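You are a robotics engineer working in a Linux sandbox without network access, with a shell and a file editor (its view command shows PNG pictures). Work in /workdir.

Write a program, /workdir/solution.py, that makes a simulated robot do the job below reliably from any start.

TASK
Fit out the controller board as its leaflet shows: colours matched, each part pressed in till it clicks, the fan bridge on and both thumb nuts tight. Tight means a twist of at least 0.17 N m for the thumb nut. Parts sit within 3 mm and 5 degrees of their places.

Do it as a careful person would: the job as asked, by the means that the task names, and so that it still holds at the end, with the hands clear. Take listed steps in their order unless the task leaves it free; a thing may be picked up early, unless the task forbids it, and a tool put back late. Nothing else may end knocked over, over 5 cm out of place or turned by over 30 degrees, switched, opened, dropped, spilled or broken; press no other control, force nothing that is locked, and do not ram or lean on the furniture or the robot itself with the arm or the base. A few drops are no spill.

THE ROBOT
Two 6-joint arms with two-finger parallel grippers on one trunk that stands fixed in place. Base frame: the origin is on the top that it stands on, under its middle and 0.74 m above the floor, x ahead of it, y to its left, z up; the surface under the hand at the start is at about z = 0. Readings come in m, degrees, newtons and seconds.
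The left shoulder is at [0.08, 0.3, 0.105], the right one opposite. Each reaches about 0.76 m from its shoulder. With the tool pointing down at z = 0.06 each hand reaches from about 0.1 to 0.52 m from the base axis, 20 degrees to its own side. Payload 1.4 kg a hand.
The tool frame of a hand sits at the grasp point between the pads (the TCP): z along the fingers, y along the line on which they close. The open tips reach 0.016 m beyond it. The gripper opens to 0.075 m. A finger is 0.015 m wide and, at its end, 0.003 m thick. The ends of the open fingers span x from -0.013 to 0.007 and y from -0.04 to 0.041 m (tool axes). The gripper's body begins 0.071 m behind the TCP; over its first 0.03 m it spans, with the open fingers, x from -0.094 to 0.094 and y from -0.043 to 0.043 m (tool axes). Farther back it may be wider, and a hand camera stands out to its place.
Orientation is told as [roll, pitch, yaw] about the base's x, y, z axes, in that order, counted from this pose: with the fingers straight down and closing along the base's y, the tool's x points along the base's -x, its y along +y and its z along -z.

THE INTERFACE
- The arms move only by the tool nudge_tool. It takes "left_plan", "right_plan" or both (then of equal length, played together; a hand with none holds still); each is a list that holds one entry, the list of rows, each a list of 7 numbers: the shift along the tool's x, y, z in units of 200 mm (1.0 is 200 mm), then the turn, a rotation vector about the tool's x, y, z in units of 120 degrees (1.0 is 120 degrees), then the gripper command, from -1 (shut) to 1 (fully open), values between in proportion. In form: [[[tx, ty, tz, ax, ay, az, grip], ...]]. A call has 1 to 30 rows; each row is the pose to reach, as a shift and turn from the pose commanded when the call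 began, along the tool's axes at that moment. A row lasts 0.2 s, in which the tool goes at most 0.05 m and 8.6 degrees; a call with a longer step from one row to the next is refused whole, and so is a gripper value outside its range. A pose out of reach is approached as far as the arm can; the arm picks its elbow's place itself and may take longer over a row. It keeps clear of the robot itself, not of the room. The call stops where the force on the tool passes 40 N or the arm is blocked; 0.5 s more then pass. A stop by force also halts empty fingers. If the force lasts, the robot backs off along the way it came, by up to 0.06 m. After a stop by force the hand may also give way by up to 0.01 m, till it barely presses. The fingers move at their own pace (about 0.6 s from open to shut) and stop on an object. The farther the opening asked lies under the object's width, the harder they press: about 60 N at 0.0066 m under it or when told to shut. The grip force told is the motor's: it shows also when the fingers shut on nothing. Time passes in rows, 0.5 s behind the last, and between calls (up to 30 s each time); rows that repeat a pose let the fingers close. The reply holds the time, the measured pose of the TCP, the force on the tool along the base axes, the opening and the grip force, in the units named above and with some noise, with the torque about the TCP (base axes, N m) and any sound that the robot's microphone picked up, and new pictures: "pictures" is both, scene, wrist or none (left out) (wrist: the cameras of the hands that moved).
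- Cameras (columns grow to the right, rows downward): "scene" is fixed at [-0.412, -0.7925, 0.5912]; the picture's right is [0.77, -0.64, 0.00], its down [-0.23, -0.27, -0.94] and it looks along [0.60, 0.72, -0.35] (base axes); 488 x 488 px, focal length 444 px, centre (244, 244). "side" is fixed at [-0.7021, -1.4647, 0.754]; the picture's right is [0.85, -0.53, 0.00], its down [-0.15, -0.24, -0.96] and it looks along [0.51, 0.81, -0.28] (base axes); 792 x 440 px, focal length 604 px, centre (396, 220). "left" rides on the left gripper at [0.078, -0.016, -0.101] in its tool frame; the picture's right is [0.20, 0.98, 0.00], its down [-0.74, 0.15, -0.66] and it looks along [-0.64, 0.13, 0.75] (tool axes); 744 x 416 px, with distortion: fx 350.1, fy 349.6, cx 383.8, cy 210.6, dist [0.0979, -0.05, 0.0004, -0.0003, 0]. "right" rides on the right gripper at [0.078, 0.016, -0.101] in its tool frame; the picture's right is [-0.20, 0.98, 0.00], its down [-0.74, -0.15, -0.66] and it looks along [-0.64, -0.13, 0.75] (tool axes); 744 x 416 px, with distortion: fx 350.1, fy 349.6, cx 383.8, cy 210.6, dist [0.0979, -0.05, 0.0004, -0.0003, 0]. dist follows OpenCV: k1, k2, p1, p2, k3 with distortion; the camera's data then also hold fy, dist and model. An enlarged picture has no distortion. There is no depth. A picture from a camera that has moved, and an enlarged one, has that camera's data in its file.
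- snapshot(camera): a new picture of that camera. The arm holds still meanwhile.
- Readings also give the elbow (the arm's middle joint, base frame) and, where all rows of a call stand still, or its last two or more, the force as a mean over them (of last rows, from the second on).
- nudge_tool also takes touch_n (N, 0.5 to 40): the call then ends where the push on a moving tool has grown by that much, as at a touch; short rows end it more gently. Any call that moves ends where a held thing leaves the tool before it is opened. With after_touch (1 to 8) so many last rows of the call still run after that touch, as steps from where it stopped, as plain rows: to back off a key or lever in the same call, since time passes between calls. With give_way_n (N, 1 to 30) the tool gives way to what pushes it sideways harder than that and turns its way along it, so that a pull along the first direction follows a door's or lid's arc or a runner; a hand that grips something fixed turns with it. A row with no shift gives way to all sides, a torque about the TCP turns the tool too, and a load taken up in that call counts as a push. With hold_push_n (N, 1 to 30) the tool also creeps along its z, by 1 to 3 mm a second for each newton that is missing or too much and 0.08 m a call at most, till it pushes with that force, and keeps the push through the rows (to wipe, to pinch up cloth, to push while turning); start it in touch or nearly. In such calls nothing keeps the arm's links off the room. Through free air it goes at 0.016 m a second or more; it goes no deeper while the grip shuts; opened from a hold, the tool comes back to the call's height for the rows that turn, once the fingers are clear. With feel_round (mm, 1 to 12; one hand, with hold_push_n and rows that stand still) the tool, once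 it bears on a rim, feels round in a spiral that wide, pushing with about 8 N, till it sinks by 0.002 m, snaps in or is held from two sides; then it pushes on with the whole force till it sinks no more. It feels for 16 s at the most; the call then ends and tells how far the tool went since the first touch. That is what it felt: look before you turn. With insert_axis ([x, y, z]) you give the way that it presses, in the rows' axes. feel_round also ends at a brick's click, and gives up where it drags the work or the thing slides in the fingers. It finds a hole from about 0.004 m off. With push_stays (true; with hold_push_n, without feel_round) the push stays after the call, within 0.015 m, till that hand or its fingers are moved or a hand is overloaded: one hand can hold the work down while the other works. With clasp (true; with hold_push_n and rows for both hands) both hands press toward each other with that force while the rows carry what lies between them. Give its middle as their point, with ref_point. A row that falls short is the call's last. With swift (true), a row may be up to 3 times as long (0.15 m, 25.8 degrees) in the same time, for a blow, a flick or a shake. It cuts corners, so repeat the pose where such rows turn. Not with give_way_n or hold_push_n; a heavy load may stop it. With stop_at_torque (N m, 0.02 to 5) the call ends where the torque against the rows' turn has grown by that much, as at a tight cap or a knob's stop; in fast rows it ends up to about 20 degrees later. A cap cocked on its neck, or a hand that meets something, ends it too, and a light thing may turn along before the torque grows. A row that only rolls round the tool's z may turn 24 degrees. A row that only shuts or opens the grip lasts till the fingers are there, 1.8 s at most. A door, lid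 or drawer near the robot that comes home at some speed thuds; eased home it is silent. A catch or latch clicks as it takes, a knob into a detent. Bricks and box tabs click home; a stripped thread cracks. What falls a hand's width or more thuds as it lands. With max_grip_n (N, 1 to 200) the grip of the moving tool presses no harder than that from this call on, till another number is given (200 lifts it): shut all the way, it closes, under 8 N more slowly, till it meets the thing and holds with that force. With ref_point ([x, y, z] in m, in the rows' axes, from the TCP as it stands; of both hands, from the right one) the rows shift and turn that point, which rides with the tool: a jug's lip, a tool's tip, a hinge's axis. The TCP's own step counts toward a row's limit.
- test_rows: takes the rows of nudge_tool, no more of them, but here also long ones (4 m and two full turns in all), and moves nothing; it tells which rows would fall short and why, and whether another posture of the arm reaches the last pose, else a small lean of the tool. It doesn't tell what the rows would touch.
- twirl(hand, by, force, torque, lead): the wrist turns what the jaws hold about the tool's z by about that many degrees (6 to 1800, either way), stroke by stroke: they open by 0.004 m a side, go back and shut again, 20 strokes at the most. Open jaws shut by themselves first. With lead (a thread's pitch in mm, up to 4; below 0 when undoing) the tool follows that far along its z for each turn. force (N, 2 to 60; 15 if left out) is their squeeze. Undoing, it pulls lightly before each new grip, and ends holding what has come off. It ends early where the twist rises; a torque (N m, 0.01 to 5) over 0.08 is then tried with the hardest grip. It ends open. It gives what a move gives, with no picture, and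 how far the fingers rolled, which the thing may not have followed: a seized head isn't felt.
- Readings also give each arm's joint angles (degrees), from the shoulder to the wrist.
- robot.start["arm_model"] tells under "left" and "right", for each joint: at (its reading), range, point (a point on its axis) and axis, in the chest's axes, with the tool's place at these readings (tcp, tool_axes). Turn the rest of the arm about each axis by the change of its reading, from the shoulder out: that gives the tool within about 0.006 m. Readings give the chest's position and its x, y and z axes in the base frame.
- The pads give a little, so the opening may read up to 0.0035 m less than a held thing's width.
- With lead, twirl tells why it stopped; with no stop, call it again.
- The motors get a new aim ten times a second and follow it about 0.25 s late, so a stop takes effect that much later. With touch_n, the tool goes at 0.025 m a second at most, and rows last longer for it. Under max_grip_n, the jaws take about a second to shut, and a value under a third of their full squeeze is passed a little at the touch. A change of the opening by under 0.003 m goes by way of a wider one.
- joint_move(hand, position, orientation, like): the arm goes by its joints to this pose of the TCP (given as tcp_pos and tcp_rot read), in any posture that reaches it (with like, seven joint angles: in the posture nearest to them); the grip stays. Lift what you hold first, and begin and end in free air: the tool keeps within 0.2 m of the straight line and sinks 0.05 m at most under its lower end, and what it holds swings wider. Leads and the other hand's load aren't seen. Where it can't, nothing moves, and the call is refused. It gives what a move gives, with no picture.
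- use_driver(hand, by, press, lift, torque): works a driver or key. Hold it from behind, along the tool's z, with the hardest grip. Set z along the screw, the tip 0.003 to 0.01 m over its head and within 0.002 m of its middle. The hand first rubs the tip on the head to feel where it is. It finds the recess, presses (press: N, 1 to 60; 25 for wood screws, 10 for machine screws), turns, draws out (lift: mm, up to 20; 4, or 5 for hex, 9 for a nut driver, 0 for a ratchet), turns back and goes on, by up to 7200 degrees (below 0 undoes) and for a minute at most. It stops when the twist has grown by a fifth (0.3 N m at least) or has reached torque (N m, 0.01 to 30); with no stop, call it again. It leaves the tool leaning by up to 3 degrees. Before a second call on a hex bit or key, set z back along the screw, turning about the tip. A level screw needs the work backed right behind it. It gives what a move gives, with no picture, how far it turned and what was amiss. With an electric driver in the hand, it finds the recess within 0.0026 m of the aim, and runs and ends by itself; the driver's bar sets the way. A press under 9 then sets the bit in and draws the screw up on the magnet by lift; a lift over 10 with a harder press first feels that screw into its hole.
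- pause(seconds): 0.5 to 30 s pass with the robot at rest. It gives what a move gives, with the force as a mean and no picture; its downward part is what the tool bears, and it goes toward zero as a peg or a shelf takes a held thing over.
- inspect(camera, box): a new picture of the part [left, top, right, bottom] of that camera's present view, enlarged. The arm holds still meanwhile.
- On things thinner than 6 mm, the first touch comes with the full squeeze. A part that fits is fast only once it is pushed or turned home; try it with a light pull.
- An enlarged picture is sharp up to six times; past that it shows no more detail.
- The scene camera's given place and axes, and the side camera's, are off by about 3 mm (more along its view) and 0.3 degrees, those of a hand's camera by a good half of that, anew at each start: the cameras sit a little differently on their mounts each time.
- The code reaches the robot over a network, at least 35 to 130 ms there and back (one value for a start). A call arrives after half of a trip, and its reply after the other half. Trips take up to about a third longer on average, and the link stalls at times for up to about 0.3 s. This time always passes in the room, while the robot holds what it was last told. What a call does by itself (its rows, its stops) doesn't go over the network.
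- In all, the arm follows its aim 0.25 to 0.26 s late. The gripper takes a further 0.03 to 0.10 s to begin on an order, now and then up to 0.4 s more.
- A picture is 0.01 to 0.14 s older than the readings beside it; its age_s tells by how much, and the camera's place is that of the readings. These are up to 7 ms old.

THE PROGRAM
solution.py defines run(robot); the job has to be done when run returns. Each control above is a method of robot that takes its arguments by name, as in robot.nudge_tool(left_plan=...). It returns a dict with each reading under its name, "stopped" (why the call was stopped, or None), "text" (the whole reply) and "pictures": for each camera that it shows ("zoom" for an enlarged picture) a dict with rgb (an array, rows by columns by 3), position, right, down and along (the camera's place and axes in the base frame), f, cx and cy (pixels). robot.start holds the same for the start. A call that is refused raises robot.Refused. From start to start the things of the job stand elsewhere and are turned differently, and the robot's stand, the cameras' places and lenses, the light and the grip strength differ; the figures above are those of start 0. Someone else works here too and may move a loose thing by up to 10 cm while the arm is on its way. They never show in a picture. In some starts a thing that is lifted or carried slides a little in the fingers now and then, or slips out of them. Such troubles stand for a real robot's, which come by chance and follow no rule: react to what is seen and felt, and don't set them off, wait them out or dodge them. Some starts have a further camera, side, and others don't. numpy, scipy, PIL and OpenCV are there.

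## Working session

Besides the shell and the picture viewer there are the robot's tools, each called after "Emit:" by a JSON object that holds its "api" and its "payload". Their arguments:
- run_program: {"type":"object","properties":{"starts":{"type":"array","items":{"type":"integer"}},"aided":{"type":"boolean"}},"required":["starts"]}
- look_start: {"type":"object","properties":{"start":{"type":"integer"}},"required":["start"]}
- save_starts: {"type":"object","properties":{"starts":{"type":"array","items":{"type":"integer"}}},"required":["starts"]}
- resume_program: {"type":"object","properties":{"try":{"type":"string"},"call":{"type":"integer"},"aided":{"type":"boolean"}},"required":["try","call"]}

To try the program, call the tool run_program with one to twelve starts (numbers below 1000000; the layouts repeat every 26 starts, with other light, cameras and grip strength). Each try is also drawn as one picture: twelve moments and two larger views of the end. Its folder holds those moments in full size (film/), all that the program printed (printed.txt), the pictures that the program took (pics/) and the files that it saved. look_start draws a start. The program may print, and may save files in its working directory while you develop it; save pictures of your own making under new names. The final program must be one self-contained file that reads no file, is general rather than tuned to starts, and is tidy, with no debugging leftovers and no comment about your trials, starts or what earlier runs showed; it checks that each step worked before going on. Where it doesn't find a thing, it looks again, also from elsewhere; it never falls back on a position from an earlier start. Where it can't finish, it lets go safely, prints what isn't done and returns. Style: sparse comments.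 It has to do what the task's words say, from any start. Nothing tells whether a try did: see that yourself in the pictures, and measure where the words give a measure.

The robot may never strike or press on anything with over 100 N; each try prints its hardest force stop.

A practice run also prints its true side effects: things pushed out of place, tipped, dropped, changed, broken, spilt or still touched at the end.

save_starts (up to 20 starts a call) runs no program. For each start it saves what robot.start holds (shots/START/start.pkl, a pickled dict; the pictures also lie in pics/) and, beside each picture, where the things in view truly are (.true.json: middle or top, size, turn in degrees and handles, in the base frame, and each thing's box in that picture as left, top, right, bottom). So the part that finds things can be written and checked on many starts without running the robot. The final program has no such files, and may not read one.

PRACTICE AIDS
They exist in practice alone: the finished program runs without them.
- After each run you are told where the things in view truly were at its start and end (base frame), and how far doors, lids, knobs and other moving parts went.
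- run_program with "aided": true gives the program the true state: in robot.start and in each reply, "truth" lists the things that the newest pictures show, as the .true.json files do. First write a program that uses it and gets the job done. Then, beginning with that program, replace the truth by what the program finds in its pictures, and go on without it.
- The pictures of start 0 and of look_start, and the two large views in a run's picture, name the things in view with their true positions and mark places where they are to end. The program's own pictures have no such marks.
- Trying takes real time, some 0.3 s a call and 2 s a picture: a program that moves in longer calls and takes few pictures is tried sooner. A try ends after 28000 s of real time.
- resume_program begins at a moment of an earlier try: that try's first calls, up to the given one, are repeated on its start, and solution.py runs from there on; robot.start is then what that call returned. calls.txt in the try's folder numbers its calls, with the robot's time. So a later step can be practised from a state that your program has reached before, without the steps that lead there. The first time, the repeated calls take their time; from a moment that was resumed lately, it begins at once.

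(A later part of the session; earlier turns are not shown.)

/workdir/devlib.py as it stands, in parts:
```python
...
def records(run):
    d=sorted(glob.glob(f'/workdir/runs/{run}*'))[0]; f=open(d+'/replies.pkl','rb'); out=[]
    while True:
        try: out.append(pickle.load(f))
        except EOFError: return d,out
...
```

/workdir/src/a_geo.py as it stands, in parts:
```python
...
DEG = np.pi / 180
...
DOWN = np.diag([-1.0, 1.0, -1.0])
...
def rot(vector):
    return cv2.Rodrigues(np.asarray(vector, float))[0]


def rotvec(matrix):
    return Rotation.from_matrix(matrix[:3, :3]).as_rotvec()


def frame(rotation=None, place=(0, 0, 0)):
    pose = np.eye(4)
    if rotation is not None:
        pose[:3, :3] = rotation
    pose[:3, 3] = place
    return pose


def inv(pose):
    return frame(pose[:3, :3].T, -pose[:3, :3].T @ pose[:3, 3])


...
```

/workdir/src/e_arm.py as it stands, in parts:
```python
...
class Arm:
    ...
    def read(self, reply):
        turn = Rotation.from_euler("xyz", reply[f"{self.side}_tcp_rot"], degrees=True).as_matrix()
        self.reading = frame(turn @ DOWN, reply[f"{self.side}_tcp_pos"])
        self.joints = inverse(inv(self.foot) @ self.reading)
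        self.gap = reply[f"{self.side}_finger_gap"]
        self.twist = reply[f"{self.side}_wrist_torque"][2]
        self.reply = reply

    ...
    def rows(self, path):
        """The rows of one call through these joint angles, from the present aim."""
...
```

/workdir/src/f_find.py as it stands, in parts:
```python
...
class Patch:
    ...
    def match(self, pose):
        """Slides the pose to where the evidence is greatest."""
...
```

```bash
cd /workdir && cat src/e_arm.py src/g_calib.py src/d_kin.py
```

```text
# ---------------------------------------------------------------- one arm and its camera

WIDE_OPEN = 0.075
JOINT_PLAY = np.array([0.3, 0.65, -0.6, 0.35, 0.35, 0.35]) * DEG
JOINT_SAG = np.array([0, 0.08, 0.15, 0.05, 0, 0]) * DEG
SHAKE = (3, -2.5, 2, -1.6, 1.3, -1, 0.6, 0)


class Halted(Exception):
    """A move ended early."""


class Shot:
    """A picture with what is needed to place it again after a new calibration."""

    def __init__(self, arm, picture):
        self.arm, self.picture, self.joints, self.gap = arm, picture, arm.joints, arm.gap
        self.mount = inv(arm.reading) @ camera_frame(picture)

    def tool(self):
        return self.arm.pose_at(self.joints)

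    def camera(self):
        return self.tool() @ shifted(self.mount, self.arm.mount_error)

    def view(self):
        return View(self.picture, self.camera(), self.arm.gains, self.gripper())

    def gripper(self, gap=None):
        tool, half = self.tool(), (gap or self.gap) / 2
        return [(FINGERS[side], tool @ frame(place=Y * side * half)) for side in FINGERS] + [(PALM, tool)]


class Arm:
    """Joint angles are as the motors read them; poses are true ones, as far as calibrated."""

    def __init__(self, robot, side):
        self.robot, self.side, self.sign = robot, side, 1 if side == "left" else -1
        self.foot = frame(place=(0.06, 0.3 * self.sign, 0))
        self.stand, self.offsets, self.hand = self.foot, np.zeros(6), np.eye(4)
        self.mount_error, self.gains = np.zeros(3), np.ones(3)
        self.opening = WIDE_OPEN
        self.read(robot.start)
        self.first_shot = Shot(self, robot.start["pictures"][side])
        self.aim, self.adrift = self.joints, True

    def read(self, reply):
        turn = Rotation.from_euler("xyz", reply[f"{self.side}_tcp_rot"], degrees=True).as_matrix()
        self.reading = frame(turn @ DOWN, reply[f"{self.side}_tcp_pos"])
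        self.joints = inverse(inv(self.foot) @ self.reading)
        self.gap = reply[f"{self.side}_finger_gap"]
        self.twist = reply[f"{self.side}_wrist_torque"][2]
        self.reply = reply

    def posture(self, degrees):
        """Joint angles given for the right arm, mirrored for the left."""
        joints = np.array(degrees, float)
        return (joints if self.sign < 0 else joints * [-1, 1, 1, 1, -1, -1] + [0, 0, 0, 0, 180, 0]) * DEG

    def pose_at(self, joints):
        return self.stand @ forward(joints + self.offsets) @ self.hand

    def joints_for(self, poses, least_bend=0.0):
        return inverse(inv(self.stand) @ poses @ inv(self.hand), least_bend) - self.offsets

    @property
    def pose(self):
        return self.pose_at(self.joints)

    def anchor(self):
        """Makes the commanded pose known again by commanding the present one."""
        if self.adrift:
            self.aim = np.clip(self.joints, JOINT_RANGE[0] + DEG / 2, JOINT_RANGE[1] - DEG / 2)
            pose = self.foot @ forward(self.aim)
            angles = Rotation.from_matrix(pose[:3, :3] @ DOWN).as_euler("xyz", degrees=True)
            with contextlib.suppress(self.robot.Refused):
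                self.read(self.robot.joint_move(hand=self.side, position=pose[:3, 3].tolist(), orientation=angles.tolist(),
                                                like=list(self.reply[f"{self.side}_joint angles"])))
                self.adrift = False

    def rows(self, path):
        """The rows of one call through these joint angles, from the present aim."""
        rows, turn = [], np.zeros(3)
        for step in inv(forward(self.aim)) @ forward(np.array(path)):
            turn = min((rotvec(step) - laps * 2 * np.pi * unit(rotvec(step)) for laps in (0, 1)),
                       key=lambda choice: np.linalg.norm(choice - turn))
            rows.append([*step[:3, 3] / 0.2, *turn / (120 * DEG), 2 * self.opening / WIDE_OPEN - 1])
        return np.array(rows)

    def allows(self, stations):
        """False if the robot finds that the way through these joint angles brings it too near itself."""
        if self.adrift or abs(self.gap - self.opening) > 0.002:
            self.grip(self.opening)
        path = np.array(stations)[np.unique(np.linspace(0, len(stations) - 1, 30).astype(int))]
        with contextlib.suppress(self.robot.Refused):
            verdict = self.robot.test_rows(**{f"{self.side}_plan": [self.rows(path).tolist()]})["text"]
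            dev("   ", verdict[:200])  #dev
            return "would meet" not in verdict
        return True

    def divide(self, stations, pace):
        """Joint angles for each row through the stations, at most pace apart."""
        path, last = [], self.aim
        for station in np.clip(np.reshape(stations, (-1, 6)), JOINT_RANGE[0] + DEG / 2, JOINT_RANGE[1] - DEG / 2):
            poses = forward(np.linspace(last, station, 7))
            steps = np.array([step_between(a, b) for a, b in zip(poses, poses[1:])])
            share = max(np.linalg.norm(steps[:, :3], axis=1).max() / pace,
                        np.linalg.norm(steps[:, 3:], axis=1).max() / (8 * DEG))
            path += list(np.linspace(last, station, int(6 * share) + 2)[1:])
            last = station
        return path

    def play(self, stations, pace=0.04, **options):
        """Moves through the joint angles; gives the replies' text."""
        self.anchor()
        path, text = self.divide(stations, pace), ""
        while path:
            turns = np.abs(np.array(path[:30]) - self.aim).sum(1)
            count = max(1, int(np.cumprod(turns < 170 * DEG).sum()))
            plan = {f"{self.side}_plan": [self.rows(path[:count]).tolist()]}
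            self.read(self.robot.nudge_tool(pictures="none", **plan, **options))
            self.aim, path, text = path[count - 1], path[count:], text + self.reply["text"]
            if self.reply["stopped"] or "out of reach" in self.reply["text"]:
                self.adrift = True
                raise Halted(self.reply["stopped"] or "out of reach")
        return text

    def line(self, start, end):
        """Joint angles along a straight line of the tool."""
        change = step_between(start, end)
        count = int(np.linalg.norm(change[:3]) / 0.01) + 1
        return list(self.joints_for(np.array([stepped(start, change * k / count) for k in range(1, count + 1)]), 10 * DEG))

    def settling(self, joints, strength=1.0):
        """A dying shake that takes the joints' friction out of where the arm comes to rest."""
        return [joints - JOINT_SAG + JOINT_PLAY * swing * strength for swing in SHAKE]

    def home_in(self, lead, joints):
        """Moves through the lead to the joint angles, and shakes again while the tool rests off its mark."""
        aim = joints
        for _ in range(3):
            self.play(lead + self.settling(aim, 0.75))
            miss = (self.pose - self.pose_at(joints))[:3, 3]
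            if not 1.3 * MM < np.linalg.norm(miss * [0.6, 0.6, 1]) < 6 * MM:
                break
            lead, aim = [], aim - (self.joints - joints) / 2
        return miss

    def pushing(self, joints, force):
        """The aim that makes the tool at these joint angles push with this force."""
        return joints + jacobian(joints + self.offsets)[:3].T @ force / JOINT_STIFFNESS

    def grip(self, opening, **options):
        self.opening = opening
        return self.play([self.joints if self.adrift else self.aim] * 3, **options)

    def snapshot(self):
        return Shot(self, self.robot.snapshot(camera=self.side)["pictures"][self.side])

    def zoom(self, point, radius):
        """An enlarged shot of the ball round the point."""
        whole = self.first_shot
        view = View(whole.picture, self.pose @ shifted(whole.mount, self.mount_error), self.gains)
        half = view.size / 2 * np.clip(radius / view.pixel_size(point) / (view.size[1] / 2), 0.2, 0.9)
        middle = np.clip(view.project(point), half, view.size - half)
        corners = [int(value) for value in (*(middle - half), *(middle + half))]
        return Shot(self, self.robot.inspect(camera=self.side, box=corners)["pictures"]["zoom"])


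# ---------------------------------------------------------------- calibration on the board

POSE_UNITS = np.array([MM] * 3 + [DEG] * 3)
SHARED_DOUBT = np.array([100 * MM, 100 * MM, 20 * DEG, 5 * MM, DEG, DEG])
ARM_DOUBT = np.r_[np.array([3, 1, 1, 3, 1.5, 3]) * DEG, [MM] * 3]


def measure_mount(shot):
    """How far the camera sits from its given place, told by the fingers in its picture."""
    halves = [piece.placed(frame(place=Y * side * shot.gap / 2)) for side in FINGERS for piece in FINGERS[side].pieces]
    tool = shot.tool()
    fit = Fit([shot.view()], Shape(halves), tool, [0.003] * 3 + [0.002] * 3, spans=(4, 3, 2, 1, 0.7))
    return -apply(inv(tool), fit.pose[:3, 3]) if fit.quality > 0.2 else np.zeros(3)


class Calibration:
    """Finds the arms' joint offsets and the board's pose from sightings of the board."""

    def __init__(self, arms, board):
        self.arms, self.sightings = arms, {}
        self.first = self.board = frame(rot(Z * yaw_of(board)), [*board[:2, 3], PCB_TOP * MM])
        self.doubt = np.r_[SHARED_DOUBT, ARM_DOUBT, ARM_DOUBT]
        self.values = np.zeros(len(self.doubt))

    def add(self, shot, fit):
        if fit.quality > 0.52 and fit.count > 150:
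            wobble = lever(fit.pose[:3, 3] - shot.tool()[:3, 3]) * ([0.8] * 3 + [0.2] * 3) * POSE_UNITS
            spread = np.linalg.inv(fit.information + np.eye(6)) + wobble @ wobble.T
            self.sightings[shot] = inv(shot.camera()) @ fit.pose, np.linalg.inv(np.linalg.cholesky(spread))

    def count(self, arm):
        return sum(shot.arm is arm for shot in self.sightings)

    def _adopt(self, values):
        shared, *own = np.split(values * self.doubt, [6, 15])
        self.board = stepped(self.first, np.r_[shared[:2], 0, 0, 0, shared[2]])
        for arm, row in zip(self.arms, own):
            arm.stand = frame(rot(np.r_[shared[4:], 0]), Z * shared[3]) @ arm.foot
            arm.offsets, arm.hand = row[:6], frame(place=row[6:])

    def _misfit(self, values):
        self._adopt(values)
        errors = np.array([weights @ step_between(self.board, shot.camera() @ seen)
                           for shot, (seen, weights) in self.sightings.items()])
        return np.r_[(errors / (1 + (errors ** 2).sum(1, keepdims=True) / 40) ** 0.25).ravel(), values]

    def solve(self):
        if self.sightings:
            self.values = least_squares(self._misfit, self.values, max_nfev=15).x
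            self._adopt(self.values)

    def take(self, shots, play):
        for shot in shots:
            view = shot.view()
            if view.sees(view.project(apply(self.board, BOARD.shape.centres))).mean() > 0.3:
                self.add(shot, fit_board(shot, self.board, 0 if shot in self.sightings else play))
        self.solve()


# ---------------------------------------------------------------- arm kinematics

SHOULDER = np.array([0.02, 0.105])
UPPER_ARM = 0.264
FOREARM = np.array([0.245, 0.06])
WRIST_LINK = 0.074
WRIST_TO_TCP = np.array([0.044, 0.0, 0.1663])
HAND_AT_ZERO = np.array([[0.0, 0, 1], [0, 1, 0], [-1, 0, 0]])
JOINT_RANGE = np.array([[-140, -88, 2, -88, 2, -118], [140, 118, 175, 88, 178, 118]]) * DEG
UNFOLDED = np.array([-5, 90, 85, 90]) * DEG
JOINT_STIFFNESS = np.array([80.0, 80, 80, 10, 10, 10])


def spin(axis, angles):
    """Rotation matrices about a coordinate axis."""
    i, j = (axis + 1) % 3, (axis + 2) % 3
    turn = np.zeros(np.shape(angles) + (3, 3))
    turn[..., axis, axis] = 1
    turn[..., i, i] = turn[..., j, j] = np.cos(angles)
    turn[..., j, i] = np.sin(angles)
    turn[..., i, j] = -turn[..., j, i]
    return turn


def links(joints):
    """Points on the six joint axes, the axes, and the tool's pose."""
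    q1, q2, q3, q4, q5, q6 = np.moveaxis(joints, -1, 0)
    turret = spin(2, q1)
    upper = turret @ spin(1, q2)
    fore = upper @ spin(1, q3 - np.pi / 2)
    pitch = fore @ spin(1, q4)
    swing = pitch @ spin(2, np.pi / 2 - q5)
    hand = swing @ spin(0, q6) @ HAND_AT_ZERO
    shoulder = turret @ [SHOULDER[0], 0, SHOULDER[1]]
    elbow = shoulder + upper[..., 2] * UPPER_ARM
    knuckle = elbow + fore @ [FOREARM[0], 0, FOREARM[1]]
    wrist = knuckle + pitch[..., 0] * WRIST_LINK
    pose = np.zeros(hand.shape[:-2] + (4, 4))
    pose[..., :3, :3], pose[..., :3, 3], pose[..., 3, 3] = hand, wrist + hand @ WRIST_TO_TCP, 1
    points = np.stack([0 * shoulder, shoulder, elbow, knuckle, wrist, wrist], -2)
    axes = np.stack([turret[..., 2], upper[..., 1], fore[..., 1], pitch[..., 1], -swing[..., 2], swing[..., 0]], -2)
    return points, axes, pose


def forward(joints):
    return links(joints)[2]


def jacobian(joints):
    points, axes, pose = links(joints)
    return np.hstack([cross(axes, pose[:3, 3] - points), axes]).T


def inverse(poses, least_bend=0.0):
    """Elbow-up joint angles of tool poses; beyond reach, the arm points that way with its least bend."""
    hand = poses[..., :3, :3]
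    wrist = poses[..., :3, 3] - hand @ WRIST_TO_TCP
    q1 = np.arctan2(wrist[..., 1], wrist[..., 0])
    hand = spin(2, -q1) @ hand
    swing = -np.arcsin(np.clip(hand[..., 1, 2], -1, 1))
    pitch = np.arctan2(-hand[..., 2, 2], hand[..., 0, 2])
    rolled = spin(2, swing) @ spin(1, -pitch) @ hand
    out = np.hypot(wrist[..., 0], wrist[..., 1]) - WRIST_LINK * np.cos(pitch) - SHOULDER[0]
    up = wrist[..., 2] + WRIST_LINK * np.sin(pitch) - SHOULDER[1]
    fore = np.hypot(*FOREARM)
    bend = np.arccos(np.clip((out ** 2 + up ** 2 - UPPER_ARM ** 2 - fore ** 2) / (2 * UPPER_ARM * fore), -1, np.cos(least_bend)))
    q2 = np.arctan2(out, up) - np.arctan2(fore * np.sin(bend), UPPER_ARM + fore * np.cos(bend))
    q3 = bend + np.arctan2(FOREARM[1], FOREARM[0])
    return np.stack([q1, q2, q3, pitch - q2 - q3 + np.pi / 2, swing + np.pi / 2,
                     np.arctan2(rolled[..., 2, 1], rolled[..., 1, 1])], -1)
```

```bash
cd /workdir && cat m.py; python m.py 031_start47 36 37 38 39 40 43
```

```text
import cv2,glob,numpy as np,sys
run=sys.argv[1]; N=sys.argv[2:]
F=[glob.glob(f'/workdir/runs/{run}*/fit{int(n):03d}*')[0] if n.isdigit() else glob.glob(f'/workdir/runs/{run}*/{n}')[0] for n in N]
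c=1 if len(F)==1 else 2 if len(F)<=6 else 3; w=min(1500//c,1000); h=w*9//16
I=[cv2.resize(cv2.imread(f),(w,h),interpolation=cv2.INTER_AREA) for f in F]; I+=[I[0]*0]*(-len(I)%c)
cv2.imwrite('/workdir/v/a.png',np.vstack([np.hstack(I[i:i+c]) for i in range(0,len(I),c)]))
```

View /workdir/v/a.png

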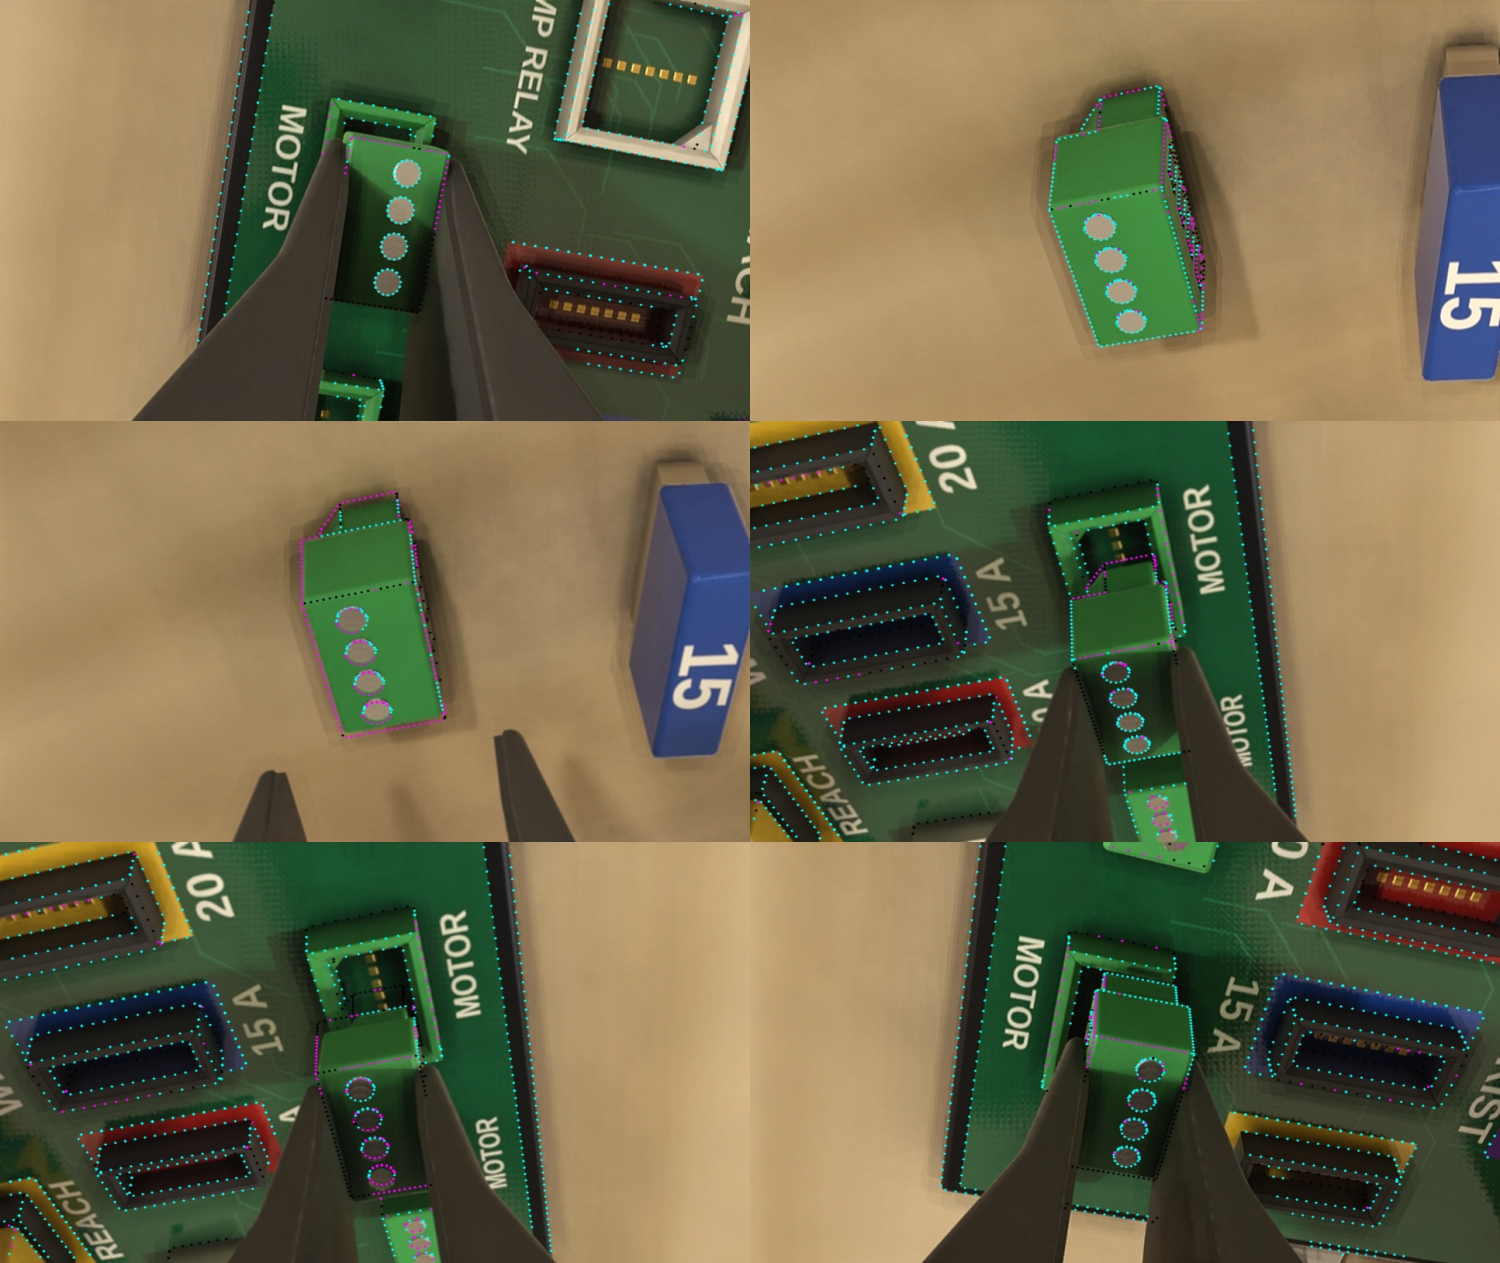

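```bash
cd /workdir && cat devlib.py | head -40; cat > q4.py <<'E'
import pickle,sys
f=open(f'runs/{sys.argv[1]}/replies.pkl','rb'); R=[]
while True:
    try: R.append(pickle.load(f))
    except EOFError: break
print(len(R), type(R[0]), [type(x) for x in R[0]] if not isinstance(R[0],dict) else R[0].keys())
for r in R:
    rep=[x for x in r if isinstance(x,dict) and 'text' in x][0]
    if rep.get('stopped') or 'out of reach' in rep['text'] or r[1]=='joint_move': print(r[0],r[1],rep.get('stopped'), [l for l in rep['text'].split('\n') if 'reach' in l][:1])
E
python q4.py 031_start47 | cut -c1-400
```

```text
"""dev helpers: record / replay of robot replies"""
import pickle,glob,os,cv2,numpy as np,time
class Recorder:
    def __init__(s,robot,n0=0):
        s._r=robot; s.start=robot.start; s.Refused=robot.Refused; s.f=open('replies.pkl','wb'); s.n=n0; s.t=0; s.real=0; s._dump('start',{},robot.start)
    def _dump(s,name,kw,o):
        o={k:v for k,v in dict(o).items()}
        o['pictures']={c:{k:v for k,v in p.items() if k!='rgb'} for c,p in (o.get('pictures') or {}).items()}
        pickle.dump((s.n,name,kw,o),s.f); s.f.flush()
    def __getattr__(s,name):
        def call(**kw):
            t=time.time(); s.n+=1; o=getattr(s._r,name)(**kw); s.real+=time.time()-t; s.t=o.get('t',s.t); s._dump(name,kw,o); return o
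        return call
def records(run):
    d=sorted(glob.glob(f'/workdir/runs/{run}*'))[0]; f=open(d+'/replies.pkl','rb'); out=[]
    while True:
        try: out.append(pickle.load(f))
        except EOFError: return d,out
class EndOfLog(BaseException): pass
class Replayer:
    class Refused(Exception): pass
    def __init__(s,run):
        s.d,s.L=records(run); s.i=0; s.n=0; s.t=0; s.real=0; s.files={}
        for c in('left','right','zoom'):
            F=sorted(glob.glob(f'{s.d}/pics/*_{c}.png'),key=lambda f:int(f.split('/')[-1].split('_')[0]))
            s.files.update(zip([(r[0],c) for r in s.L if c in r[3]['pictures']],F))
        s.start=s._load(s.L[0])
    def _load(s,rec):
        n,name,kw,o=rec; o=dict(o); o['pictures']={c:dict(p) for c,p in o['pictures'].items()}
        for c,p in o['pictures'].items():
            if c in('scene','side'): continue
            im=cv2.imread(s.files[n,c]); p['rgb']=im[...,::-1].copy()
        s.n=n; s.t=o.get('t',s.t); return o
    def __getattr__(s,name):
        def call(**kw):
            s.i+=1
            if s.i>=len(s.L) or s.L[s.i][1]!=name: raise EndOfLog(f'{s.i} {name}')
            return s._load(s.L[s.i])
        return call
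2046 <class 'tuple'> [<class 'int'>, <class 'str'>, <class 'dict'>, <class 'dict'>]
1 joint_move None []
3 joint_move None []
348 nudge_tool stopped in row 11 (right hand): the force on the tool passed its limit at 43 N (the readings are from after the stop); the commanded pose is now the measured one []
349 joint_move None []
1429 nudge_tool stopped in row 2 (right hand): the arm was blocked; the commanded pose is now the measured one []
1430 joint_move None []
1454 nudge_tool stopped in row 2 (right hand): the arm was blocked; the commanded pose is now the measured one []
1455 joint_move None []
1646 nudge_tool stopped in row 4 (left hand): the held thing left the tool; the commanded pose is now the measured one []
1647 joint_move None []
1840 nudge_tool stopped in row 9 (left hand): the held thing left the tool; the commanded pose is now the measured one []
1841 joint_move None []
1938 nudge_tool stopped in row 9 (left hand): the torque grew by the amount asked; the commanded pose is now the measured one []
1939 joint_move None []
2031 nudge_tool stopped in row 15 (left hand): the torque grew by the amount asked; the commanded pose is now the measured one []
2032 joint_move None []
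```

```bash
cd /workdir && cat > q5.py <<'E'
import sys,numpy as np
from devlib import records
import importlib.util
exec(''.join(open(f'src/{n}.py').read() for n in ('a_geo',)))
d,R=records(sys.argv[1]); np.set_printoptions(precision=1,suppress=True,linewidth=200)
def meas(o,s): return frame(Rotation.from_euler('xyz',o[s+'_tcp_rot'],degrees=True).as_matrix()@DOWN,o[s+'_tcp_pos'])
cmd={}; out={'left':[],'right':[]}
for n,name,kw,o in R:
    if name=='joint_move': cmd[kw['hand']]=frame(Rotation.from_euler('xyz',kw['orientation'],degrees=True).as_matrix()@DOWN,kw['position'])
    if name=='nudge_tool':
        for s in cmd:
            if s+'_plan' in kw:
                r=np.array(kw[s+'_plan'][0][-1]); cmd[s]=cmd[s]@frame(rot(r[3:6]*120*DEG),r[:3]*.2)
                e=inv(cmd[s])@meas(o,s); out[s].append(np.r_[n,e[:3,3]*1e3,rotvec(e)/DEG])
for s in out:
    A=np.array(out[s]); print(s)
    edges=[int(x) for x in sys.argv[2:]]
    for a,b in zip(edges,edges[1:]):
        m=(A[:,0]>=a)&(A[:,0]<b)
        if m.any(): print(a,b,m.sum(),np.median(A[m,1:],0))
for n,name,kw,o in R:
    if 343<=n<=356: print(n,name,list(kw)[:2],o.get('left_tcp_pos'),o.get('left_tcp_rot'))
E
python q5.py 031_start47 0 100 200 348 500 800 1100 1429 1646 1840 2100
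```

```text
left
0 100 42 [-0.1  0.   0.6 -0.1  0.1 -0. ]
100 200 83 [ 0.6  0.   0.1  0.1  0.1 -0.1]
200 348 81 [ 0.2  0.3  0.8 -0.1  0.1 -0. ]
348 500 116 [ 1.7  3.4  2.9 -0.3  0.1 -0. ]
500 800 244 [ 1.6  3.4  2.9 -0.3  0.1 -0.1]
800 1100 244 [-1.9  2.6  1.7 -0.1  0.2 -0. ]
1100 1429 249 [ 3.5  3.5  1.4 -0.1  0.3 -0. ]
1429 1646 92 [ 1.   2.7  5.7 -0.1  0.5  0.6]
1646 1840 111 [ 0.3 -0.1  0.7  0.   0.  -0. ]
1840 2100 194 [-0.1 -0.   0.1  0.  -0.  -0. ]
right
0 100 24 [-0.8  0.   1.6  0.2 -0.3  0. ]
200 348 20 [-0.6 -0.4 -1.5  0.1 -0.2 -0.1]
348 500 10 [-0.  -0.   0.4 -0.2  0.  -0.1]
1100 1429 19 [-5.5  1.6 -5.5 -0.6 -0.5  0.3]
1429 1646 66 [-1.8  0.7 -0.6 -0.  -0.2  0.1]
1646 1840 37 [-0.7 -0.1  2.3  0.2 -0.  -0.3]
343 nudge_tool ['pictures', 'right_plan'] [0.2353, 0.4466, 0.2222] [0.1, -15.3, 39.9]
344 nudge_tool ['pictures', 'right_plan'] [0.2353, 0.4466, 0.2222] [0.1, -15.3, 39.9]
345 nudge_tool ['pictures', 'right_plan'] [0.2353, 0.4466, 0.2222] [0.1, -15.3, 39.9]
346 nudge_tool ['pictures', 'right_plan'] [0.2351, 0.4466, 0.2221] [0.1, -15.3, 39.9]
347 inspect ['camera', 'box'] None None
348 nudge_tool ['pictures', 'right_plan'] [0.2352, 0.4466, 0.2221] [0.1, -15.3, 39.9]
349 joint_move ['hand', 'position'] [0.2352, 0.4465, 0.2221] [0.1, -15.3, 39.9]
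350 nudge_tool ['pictures', 'right_plan'] [0.2352, 0.4465, 0.2221] [0.1, -15.3, 39.9]
351 nudge_tool ['pictures', 'right_plan'] [0.2352, 0.4465, 0.2221] [0.1, -15.3, 39.9]
352 inspect ['camera', 'box'] None None
353 nudge_tool ['pictures', 'right_plan'] [0.2352, 0.4466, 0.2221] [0.1, -15.3, 39.9]
354 nudge_tool ['pictures', 'right_plan'] [0.2352, 0.4465, 0.2221] [0.1, -15.3, 39.9]
355 nudge_tool ['pictures', 'right_plan'] [0.2352, 0.4465, 0.2221] [0.1, -15.3, 39.9]
356 nudge_tool ['pictures', 'right_plan'] [0.2352, 0.4465, 0.2221] [0.1, -15.3, 39.9]
```

```bash
cd /workdir && cat > q6.py <<'E'
import sys,re,collections
from devlib import records
d,R=records(sys.argv[1]); C=collections.defaultdict(list)
for n,name,kw,o in R:
    for l in o.get('text','').split('\n'): C[re.sub(r'-?\d+\.?\d*','#',l)[:170]].append(n)
for k,v in C.items(): print(len(v),v[:6],k)
last=None
for n,name,kw,o in R:
    if 'right_tcp_pos' in o and 350<n<1420:
        p=o['right_tcp_pos']
        if last is None or max(abs(a-b) for a,b in zip(p,last))>.0006: print(n,name,list(kw)[:2],p,o['right_tcp_rot']); last=p
E
python q6.py 031_start47 | cut -c1-260 | head -80
```

```text
1642 [0, 1, 2, 3, 4, 5] t: #
1642 [0, 1, 2, 3, 4, 5] left_tcp_pos: [#, #, #]
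1642 [0, 1, 2, 3, 4, 5] left_tcp_rot: [#, #, #]
1642 [0, 1, 2, 3, 4, 5] left_ft_force: [#, #, #]
1642 [0, 1, 2, 3, 4, 5] left_wrist_torque: [#, #, #]
1642 [0, 1, 2, 3, 4, 5] left_finger_gap: #
1642 [0, 1, 2, 3, 4, 5] left_grip_force: #
1642 [0, 1, 2, 3, 4, 5] left_joint angles: [#, #, #, #, #, #, #]
1642 [0, 1, 2, 3, 4, 5] left_elbow: [#, #, #]
1642 [0, 1, 2, 3, 4, 5] right_tcp_pos: [#, #, #]
1642 [0, 1, 2, 3, 4, 5] right_tcp_rot: [#, #, #]
1642 [0, 1, 2, 3, 4, 5] right_ft_force: [#, #, #]
1642 [0, 1, 2, 3, 4, 5] right_wrist_torque: [#, #, #]
1642 [0, 1, 2, 3, 4, 5] right_finger_gap: #
1642 [0, 1, 2, 3, 4, 5] right_grip_force: #
1642 [0, 1, 2, 3, 4, 5] right_joint angles: [#, #, #, #, #, #, #]
1642 [0, 1, 2, 3, 4, 5] right_elbow: [#, #, #]
1642 [0, 1, 2, 3, 4, 5] chest position: [#, #, #]
1642 [0, 1, 2, 3, 4, 5] chest axes: [[#, #, #], [#, #, #], [#, #, #]]
1456 [2, 5, 6, 8, 10, 12] left joints allow a turn about the tool's z of: [#, #]
176 [4, 26, 27, 29, 31, 33] right joints allow a turn about the tool's z of: [#, #]
73 [7, 9, 11, 13, 17, 19] taken
220 [47, 49, 52, 55, 58, 60] left_mean force: [#, #, #]
220 [47, 49, 52, 55, 58, 60] right_mean force: [#, #, #]
304 [48, 50, 82, 88, 96, 101] # times; it has an f, cx and cy of its own
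17 [90, 103, 121, 134, 146, 194] heard: snap
4 [229, 245, 312, 1782] every row is in reach
13 [233, 234, 235, 236, 237, 238] left hand would fall short: row # (row #: the arm would meet the robot's body; short by # m and # degrees; no clear posture reaches the last pose from here; it does with 
5 [239, 240, 243, 244, 261] left hand would fall short: row #, # (row #: the arm would meet the robot's body; short by # m and # degrees; no clear posture reaches the last pose from here; it does wi
2 [241, 242] left hand would fall short: row #, #, #, # (row #: the arm would meet the robot's body; short by # m and # degrees; no clear posture reaches the last pose from here; it d
3 [256, 257, 266] left hand would fall short: row #, #, # (row #: the arm would meet the robot's body; short by # m and # degrees; no clear posture reaches the last pose from here; it does
2 [309, 348] heard: pop
1389 [348, 349, 350, 351, 353, 354] stops so far: #, the hardest at # N
1 [348] stopped in row # (right hand): the force on the tool passed its limit at # N (the readings are from after the stop); the commanded pose is now the measured one
2 [1429, 1454] stopped in row # (right hand): the arm was blocked; the commanded pose is now the measured one
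2 [1646, 1840] stopped in row # (left hand): the held thing left the tool; the commanded pose is now the measured one
2 [1938, 2031] stopped in row # (left hand): the torque grew by the amount asked; the commanded pose is now the measured one
351 nudge_tool ['pictures', 'right_plan'] [0.1598, 0.1272, 0.0492] [-4.1, -1.9, 179.5]
353 nudge_tool ['pictures', 'right_plan'] [0.1699, 0.1261, 0.0455] [-3.8, -17.5, -179.5]
355 nudge_tool ['pictures', 'right_plan'] [0.1699, 0.126, 0.0447] [-3.8, -17.5, -179.5]
356 nudge_tool ['pictures', 'right_plan'] [0.1704, 0.1242, 0.0638] [-3.2, -17.6, -179.7]
357 nudge_tool ['pictures', 'right_plan'] [0.171, 0.1237, 0.102] [-3.8, -17.5, -179.5]
358 nudge_tool ['pictures', 'right_plan'] [0.3768, -0.2258, 0.1844] [0.1, -11.1, 66.2]
359 nudge_tool ['pictures', 'right_plan'] [0.2338, -0.4453, 0.2246] [0.2, -15.0, -39.4]
368 nudge_tool ['pictures', 'left_plan'] [0.233, -0.4452, 0.2242] [0.2, -14.9, -39.5]
405 nudge_tool ['pictures', 'left_plan'] [0.2326, -0.4445, 0.2237] [0.2, -14.9, -39.6]
1406 nudge_tool ['pictures', 'right_plan'] [0.5359, -0.1806, 0.1445] [1.6, -30.8, 16.7]
1407 nudge_tool ['pictures', 'right_plan'] [0.542, -0.0321, 0.0784] [1.6, -34.4, 32.9]
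1409 nudge_tool ['pictures', 'right_plan'] [0.5373, -0.0363, 0.0783] [1.6, -30.1, 30.7]
1411 nudge_tool ['pictures', 'right_plan'] [0.5384, -0.035, 0.0512] [1.6, -30.0, 30.9]
1413 nudge_tool ['pictures', 'right_plan'] [0.5358, -0.0366, 0.0711] [1.6, -29.7, 30.9]
1414 nudge_tool ['pictures', 'right_plan'] [0.3251, 0.1361, 0.1269] [4.2, -28.3, 0.5]
1415 nudge_tool ['pictures', 'right_plan'] [0.299, 0.1795, 0.073] [6.8, -31.1, -5.3]
1417 nudge_tool ['pictures', 'right_plan'] [0.301, 0.1784, 0.072] [8.6, -31.1, -5.7]
1418 nudge_tool ['pictures', 'right_plan'] [0.2999, 0.179, 0.0699] [8.1, -30.7, -5.3]
1419 nudge_tool ['pictures', 'right_plan'] [0.2978, 0.1786, 0.0665] [7.9, -30.2, -4.9]
```

```bash
cd /workdir && grep joint_move runs/030_start4[378]/calls.txt; cat > q7.py <<'E'
import sys,glob,collections
from devlib import records
for d in sorted(glob.glob('runs/02[5-9]*')+glob.glob('runs/031*')):
    try: _,R=records(d[5:])
    except Exception as e: continue
    C=collections.defaultdict(list)
    for n,name,kw,o in R:
        for l in o.get('text','').split('\n'):
            if l.startswith('heard') and l!='heard: snap': C[l].append(n)
        if o.get('stopped') and 'torque' not in o['stopped']: C[o['stopped'][16:60]].append(n)
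    print(d[5:],dict(C))
E
python q7.py
```

```text
runs/030_start43/calls.txt:1 0.8 s joint_move
runs/030_start43/calls.txt:3 3.3 s joint_move
runs/030_start43/calls.txt:496 1183.5 s joint_move
runs/030_start43/calls.txt:588 1471.3 s joint_move
runs/030_start47/calls.txt:1 0.8 s joint_move
runs/030_start47/calls.txt:3 3.3 s joint_move
runs/030_start47/calls.txt:390 897.1 s joint_move
runs/030_start47/calls.txt:1359 2960.7 s joint_move
runs/030_start47/calls.txt:2475 5262.2 s joint_move
runs/030_start47/calls.txt:2574 5558.7 s joint_move
runs/030_start47/calls.txt:2666 5842.5 s joint_move
runs/030_start48/calls.txt:1 0.8 s joint_move
runs/030_start48/calls.txt:3 3.0 s joint_move
runs/030_start48/calls.txt:961 2139.7 s joint_move
runs/030_start48/calls.txt:1051 2407.7 s joint_move
026_start52 {'heard: pop': [218, 236], '5 (right hand): the held thing left the tool': [625]}
026_start58 {'heard: pop': [189]}
026_start61 {'heard: pop': [277]}
026_start66 {'1 (left hand): the held thing left the tool;': [568], ' (left hand): the held thing left the tool; ': [694]}
027_start33 {}
027_start34 {}
027_start41 {}
027_start52 {}
027_start66 {'heard: snap, pop': [159]}
027_start71 {}
028_start29 {}
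028_start30 {}
028_start31 {'heard: snap, pop': [185]}
028_start59 {'heard: pop': [217]}
028_start60 {'heard: pop': [222, 236]}
028_start78 {'heard: pop': [208]}
029_start36 {}
029_start37 {'heard: pop': [188], 'heard: snap, pop': [200]}
029_start38 {'heard: pop': [177]}
029_start39 {}
029_start42 {'heard: pop': [146, 206], 'heard: snap, pop': [164]}
029_start67 {'heard: snap, pop': [143, 181]}
031_start47 {'heard: pop': [309, 348], '1 (right hand): the force on the tool passed': [348], ' (right hand): the arm was blocked; the comm': [1429, 1454], ' (left hand): the held thing left the tool; ': [1646, 1840]}
031_start48 {'heard: pop': [174, 186], 'heard: snap, pop': [209]}
031_start50 {}
031_start51 {'heard: pop': [187], 'heard: snap, pop': [243]}
031_start53 {'heard: snap, pop': [174], 'heard: pop, snap': [189], ' (left hand): the arm was blocked; the comma': [189]}
031_start54 {'heard: pop': [164]}
```

```bash
cd /workdir; cat > q8.py <<'E'
import sys,glob,re,numpy as np
from devlib import records
for d in sorted(sum((glob.glob(f'runs/{a}*') for a in sys.argv[1:]),[])):
    _,R=records(d[5:]); L=[l for l in open(d+'/log.txt') if re.match(r'\[\d+ ',l)]; N=lambda l:int(l[1:].split()[0])
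    for i,(n,name,kw,o) in enumerate(R):
        h=[l for l in o.get('text','').split('\n') if l.startswith('heard') and 'pop' in l]
        if not h: continue
        plan=[l for l in L if N(l)<=n and 'plan' in l][-1].split('] ')[1][5:50]
        s='left' if 'left_plan' in kw else 'right'; rows=np.array(kw[s+'_plan'][0])
        prev=[l for l in L if N(l)<=n and ('entered' in l or 'press' in l or 'picked' in l)][-1].strip()
        print(d[5:],n,h[0][7:],'|',plan,'| rows',len(rows),'grip %.2f'%rows[-1,6],'gap',o[s+'_finger_gap'],'|',re.sub(r' \d+s \d+','',prev)[:95])
E
python q8.py 026 027 028 029 031
```

```text
026_start52 218 pop | yellow heat sink left (0, 1, 1, -30, 0) final | rows 1 grip -1.00 gap 0.0127 | [215]   press 9 [-1.   1.4 -1.2] [-1.0, 1.4, 7.4] ['heard: snap']
026_start52 236 pop | purple heat sink right (0, 0, 1, 0, 0) final  | rows 2 grip -1.00 gap 0.0129 | [235]   press 9 [ 1.4 -0.  -1.7] [1.1, 0.6, 7.5] ['heard: snap']
026_start58 189 pop | yellow heat sink left (0, 1, 1, -30, 0) final | rows 1 grip -1.00 gap 0.0129 | [186]   press 9 [-2.6  1.7 -1.9] [-2.7, 3.3, 6.9] ['heard: snap']
026_start61 277 pop | terminal block right (0, 0, -1, 0, 0) final T | rows 1 grip -1.00 gap 0.0221 | [274]   press 9 [ 1.5 -0.3 -1.7] [1.1, 0.6, 7.2] ['heard: snap']
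027_start66 159 snap, pop | red heat sink left (0, 0, 1, 0, 0, 0) final T | rows 2 grip -1.00 gap 0.0126 | [159]   press 9 [ 1.  -0.2 -1.8] [1.6, 1.6, 7.5] ['heard: snap, pop']
028_start31 185 snap, pop | yellow heat sink left (0, 0, 1, 0, 0, 0) fina | rows 2 grip -1.00 gap 0.013 | [185]   press 9 [ 0.9  0.7 -0.4] [-3.0, 0.7, 6.0] ['heard: snap, pop']
028_start59 217 pop | blue heat sink left (0, 0, 1, 0, 0, 0) final  | rows 1 grip -1.00 gap 0.0129 | [216]   press 9 [ 0.   0.5 -1.3] [0.1, -0.8, 7.5] ['heard: snap']
028_start60 222 pop | terminal block left (0, 1, -1, 10, 0, 0) fina | rows 3 grip -0.45 gap 0.0211 | [219]   press 9 [-0.3 -1.2  0. ] [1.8, 0.5, 7.6] ['heard: snap']
028_start60 236 pop | terminal block left (0, 0, -1, 10, 0, 0) fina | rows 3 grip -0.45 gap 0.0208 | [233]   press 9 [-0.2  1.9 -1.4] [0.7, -0.4, 5.2] ['heard: snap']
028_start78 208 pop | blue heat sink left (0, 1, 1, -20, 0, 0) fina | rows 1 grip -1.00 gap 0.0126 | [207] entered [ 0.4 -0.2 -0.4 -0.1 -0.1 -0.1] [1.1, -0.2, 1.7] True
029_start37 188 pop | yellow heat sink left (0, 1, 1, 0, 0, 0) fina | rows 3 grip -0.43 gap 0.0209 | [185] entered [-0.3 -0.7  0.4 -0.4 -0.2  0.1] [3.4, -2.2, 3.0] True
029_start37 200 snap, pop | yellow heat sink left (0, 1, 1, 0, 0, 0) fina | rows 2 grip -1.00 gap 0.0129 | [200]   press 9 [-0.3 -1.9 -1.6] [-1.4, 1.0, 8.4] ['heard: snap, pop']
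029_start38 177 pop | blue heat sink right (0, 1, 1, 0, 0, 0) final | rows 1 grip -1.00 gap 0.0125 | [176]   press 9 [-0.3  1.5 -2.1] [4.2, 1.5, 10.3] ['heard: snap']
029_start42 146 pop | red heat sink left (0, 1, 1, 10, 0, 0) final  | rows 2 grip -1.00 gap 0.013 | [145]   press 19 [-0.1 -3.2 -3.8] [-0.4, -0.5, 17.7] ['heard: snap']
029_start42 164 snap, pop | blue heat sink left (0, 1, 1, -30, 0, 0) fina | rows 2 grip -1.00 gap 0.0131 | [164]   press 9 [-0.7 -1.  -2.4] [-1.0, 1.4, 5.8] ['heard: snap, pop']
029_start42 206 pop | terminal block left (0, 1, -1, 30, 0, 0) fina | rows 1 grip -1.00 gap 0.0129 | [205]   press 9 [-0.3  2.3 -1.9] [-0.3, -0.8, 6.9] ['heard: snap']
029_start67 143 snap, pop | red heat sink left (0, 0, 1, 0, 0, 0) final T | rows 2 grip -1.00 gap 0.013 | [143]   press 9 [ 0.7  0.2 -1. ] [-1.9, 0.8, 7.4] ['heard: snap, pop']
029_start67 181 snap, pop | purple heat sink left (0, 1, 1, -10, 0, 0) fi | rows 2 grip -1.00 gap 0.013 | [181]   press 9 [-0.6  1.3 -1.8] [-0.2, 1.5, 8.2] ['heard: snap, pop']
031_start47 309 pop | terminal block left (0, 1, 1, 0, 0, 0) final  | rows 3 grip -0.43 gap 0.021 | [307]   press 9 [-0.1 -0.5 -0.3] [0.8, -1.3, 8.0] ['heard: snap']
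031_start47 348 pop | terminal block right (0, 1, -1, -10, 0, 0) fi | rows 24 grip -1.00 gap 0.0131 | [344]   press 32 [-4.3 -4.7 -4.7] [-1.0, -2.8, 26.2] []
031_start48 174 pop | purple driver module left (0, 1, 1, 0, 0, 0)  | rows 1 grip -1.00 gap 0.0321 | [173]   press 9 [-0.2 -1.  -1.1] [1.1, -1.2, 9.0] ['heard: snap']
031_start48 186 pop | red heat sink left (0, 0, 1, 0, 0, 0) final T | rows 1 grip -1.00 gap 0.0132 | [185]   press 9 [ 1.2 -0.6 -1.7] [-0.6, 0.6, 7.4] ['heard: snap']
031_start48 209 snap, pop | yellow heat sink left (0, 0, 1, 0, 0, 0) fina | rows 2 grip -1.00 gap 0.013 | [209]   press 9 [ 0.8  0.4 -0.8] [-0.5, -0.3, 8.1] ['heard: snap, pop']
031_start51 187 pop | red heat sink left (0, 0, 1, 0, 0, 0) final T | rows 3 grip -0.43 gap 0.022 | [185] entered [-0.1 -0.5  0.3 -0.  -0.1  0.1] [2.7, -0.6, 1.5] True
031_start51 243 snap, pop | yellow heat sink left (0, 1, 1, -10, 0, 0) fi | rows 23 grip -1.00 gap 0.0131 | [243] entered [-0.2  0.3  2.3 -0.2 -0.1  0.1] [-1.8, 2.8, -0.1] True
031_start53 174 snap, pop | yellow heat sink left (0, 1, 1, -20, 0, 0) fi | rows 23 grip -1.00 gap 0.0129 | [174] entered [-0.5  0.2 -0.2  0.1 -0.2 -0.1] [2.1, -2.5, 3.5] True
031_start53 189 pop, snap | purple heat sink left (0, 0, 1, 30, 0, 0) fin | rows 2 grip -1.00 gap 0.0128 | [188]   press 19 [-3.9 -0.8 -7.8] [0.0, -1.0, 16.3] []
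031_start54 164 pop | blue heat sink right (0, 0, 1, 10, 0, 0) fina | rows 1 grip -1.00 gap 0.0126 | [163]   press 9 [ 2.8  0.1 -2.6] [3.2, 1.4, 8.9] ['heard: snap']
```

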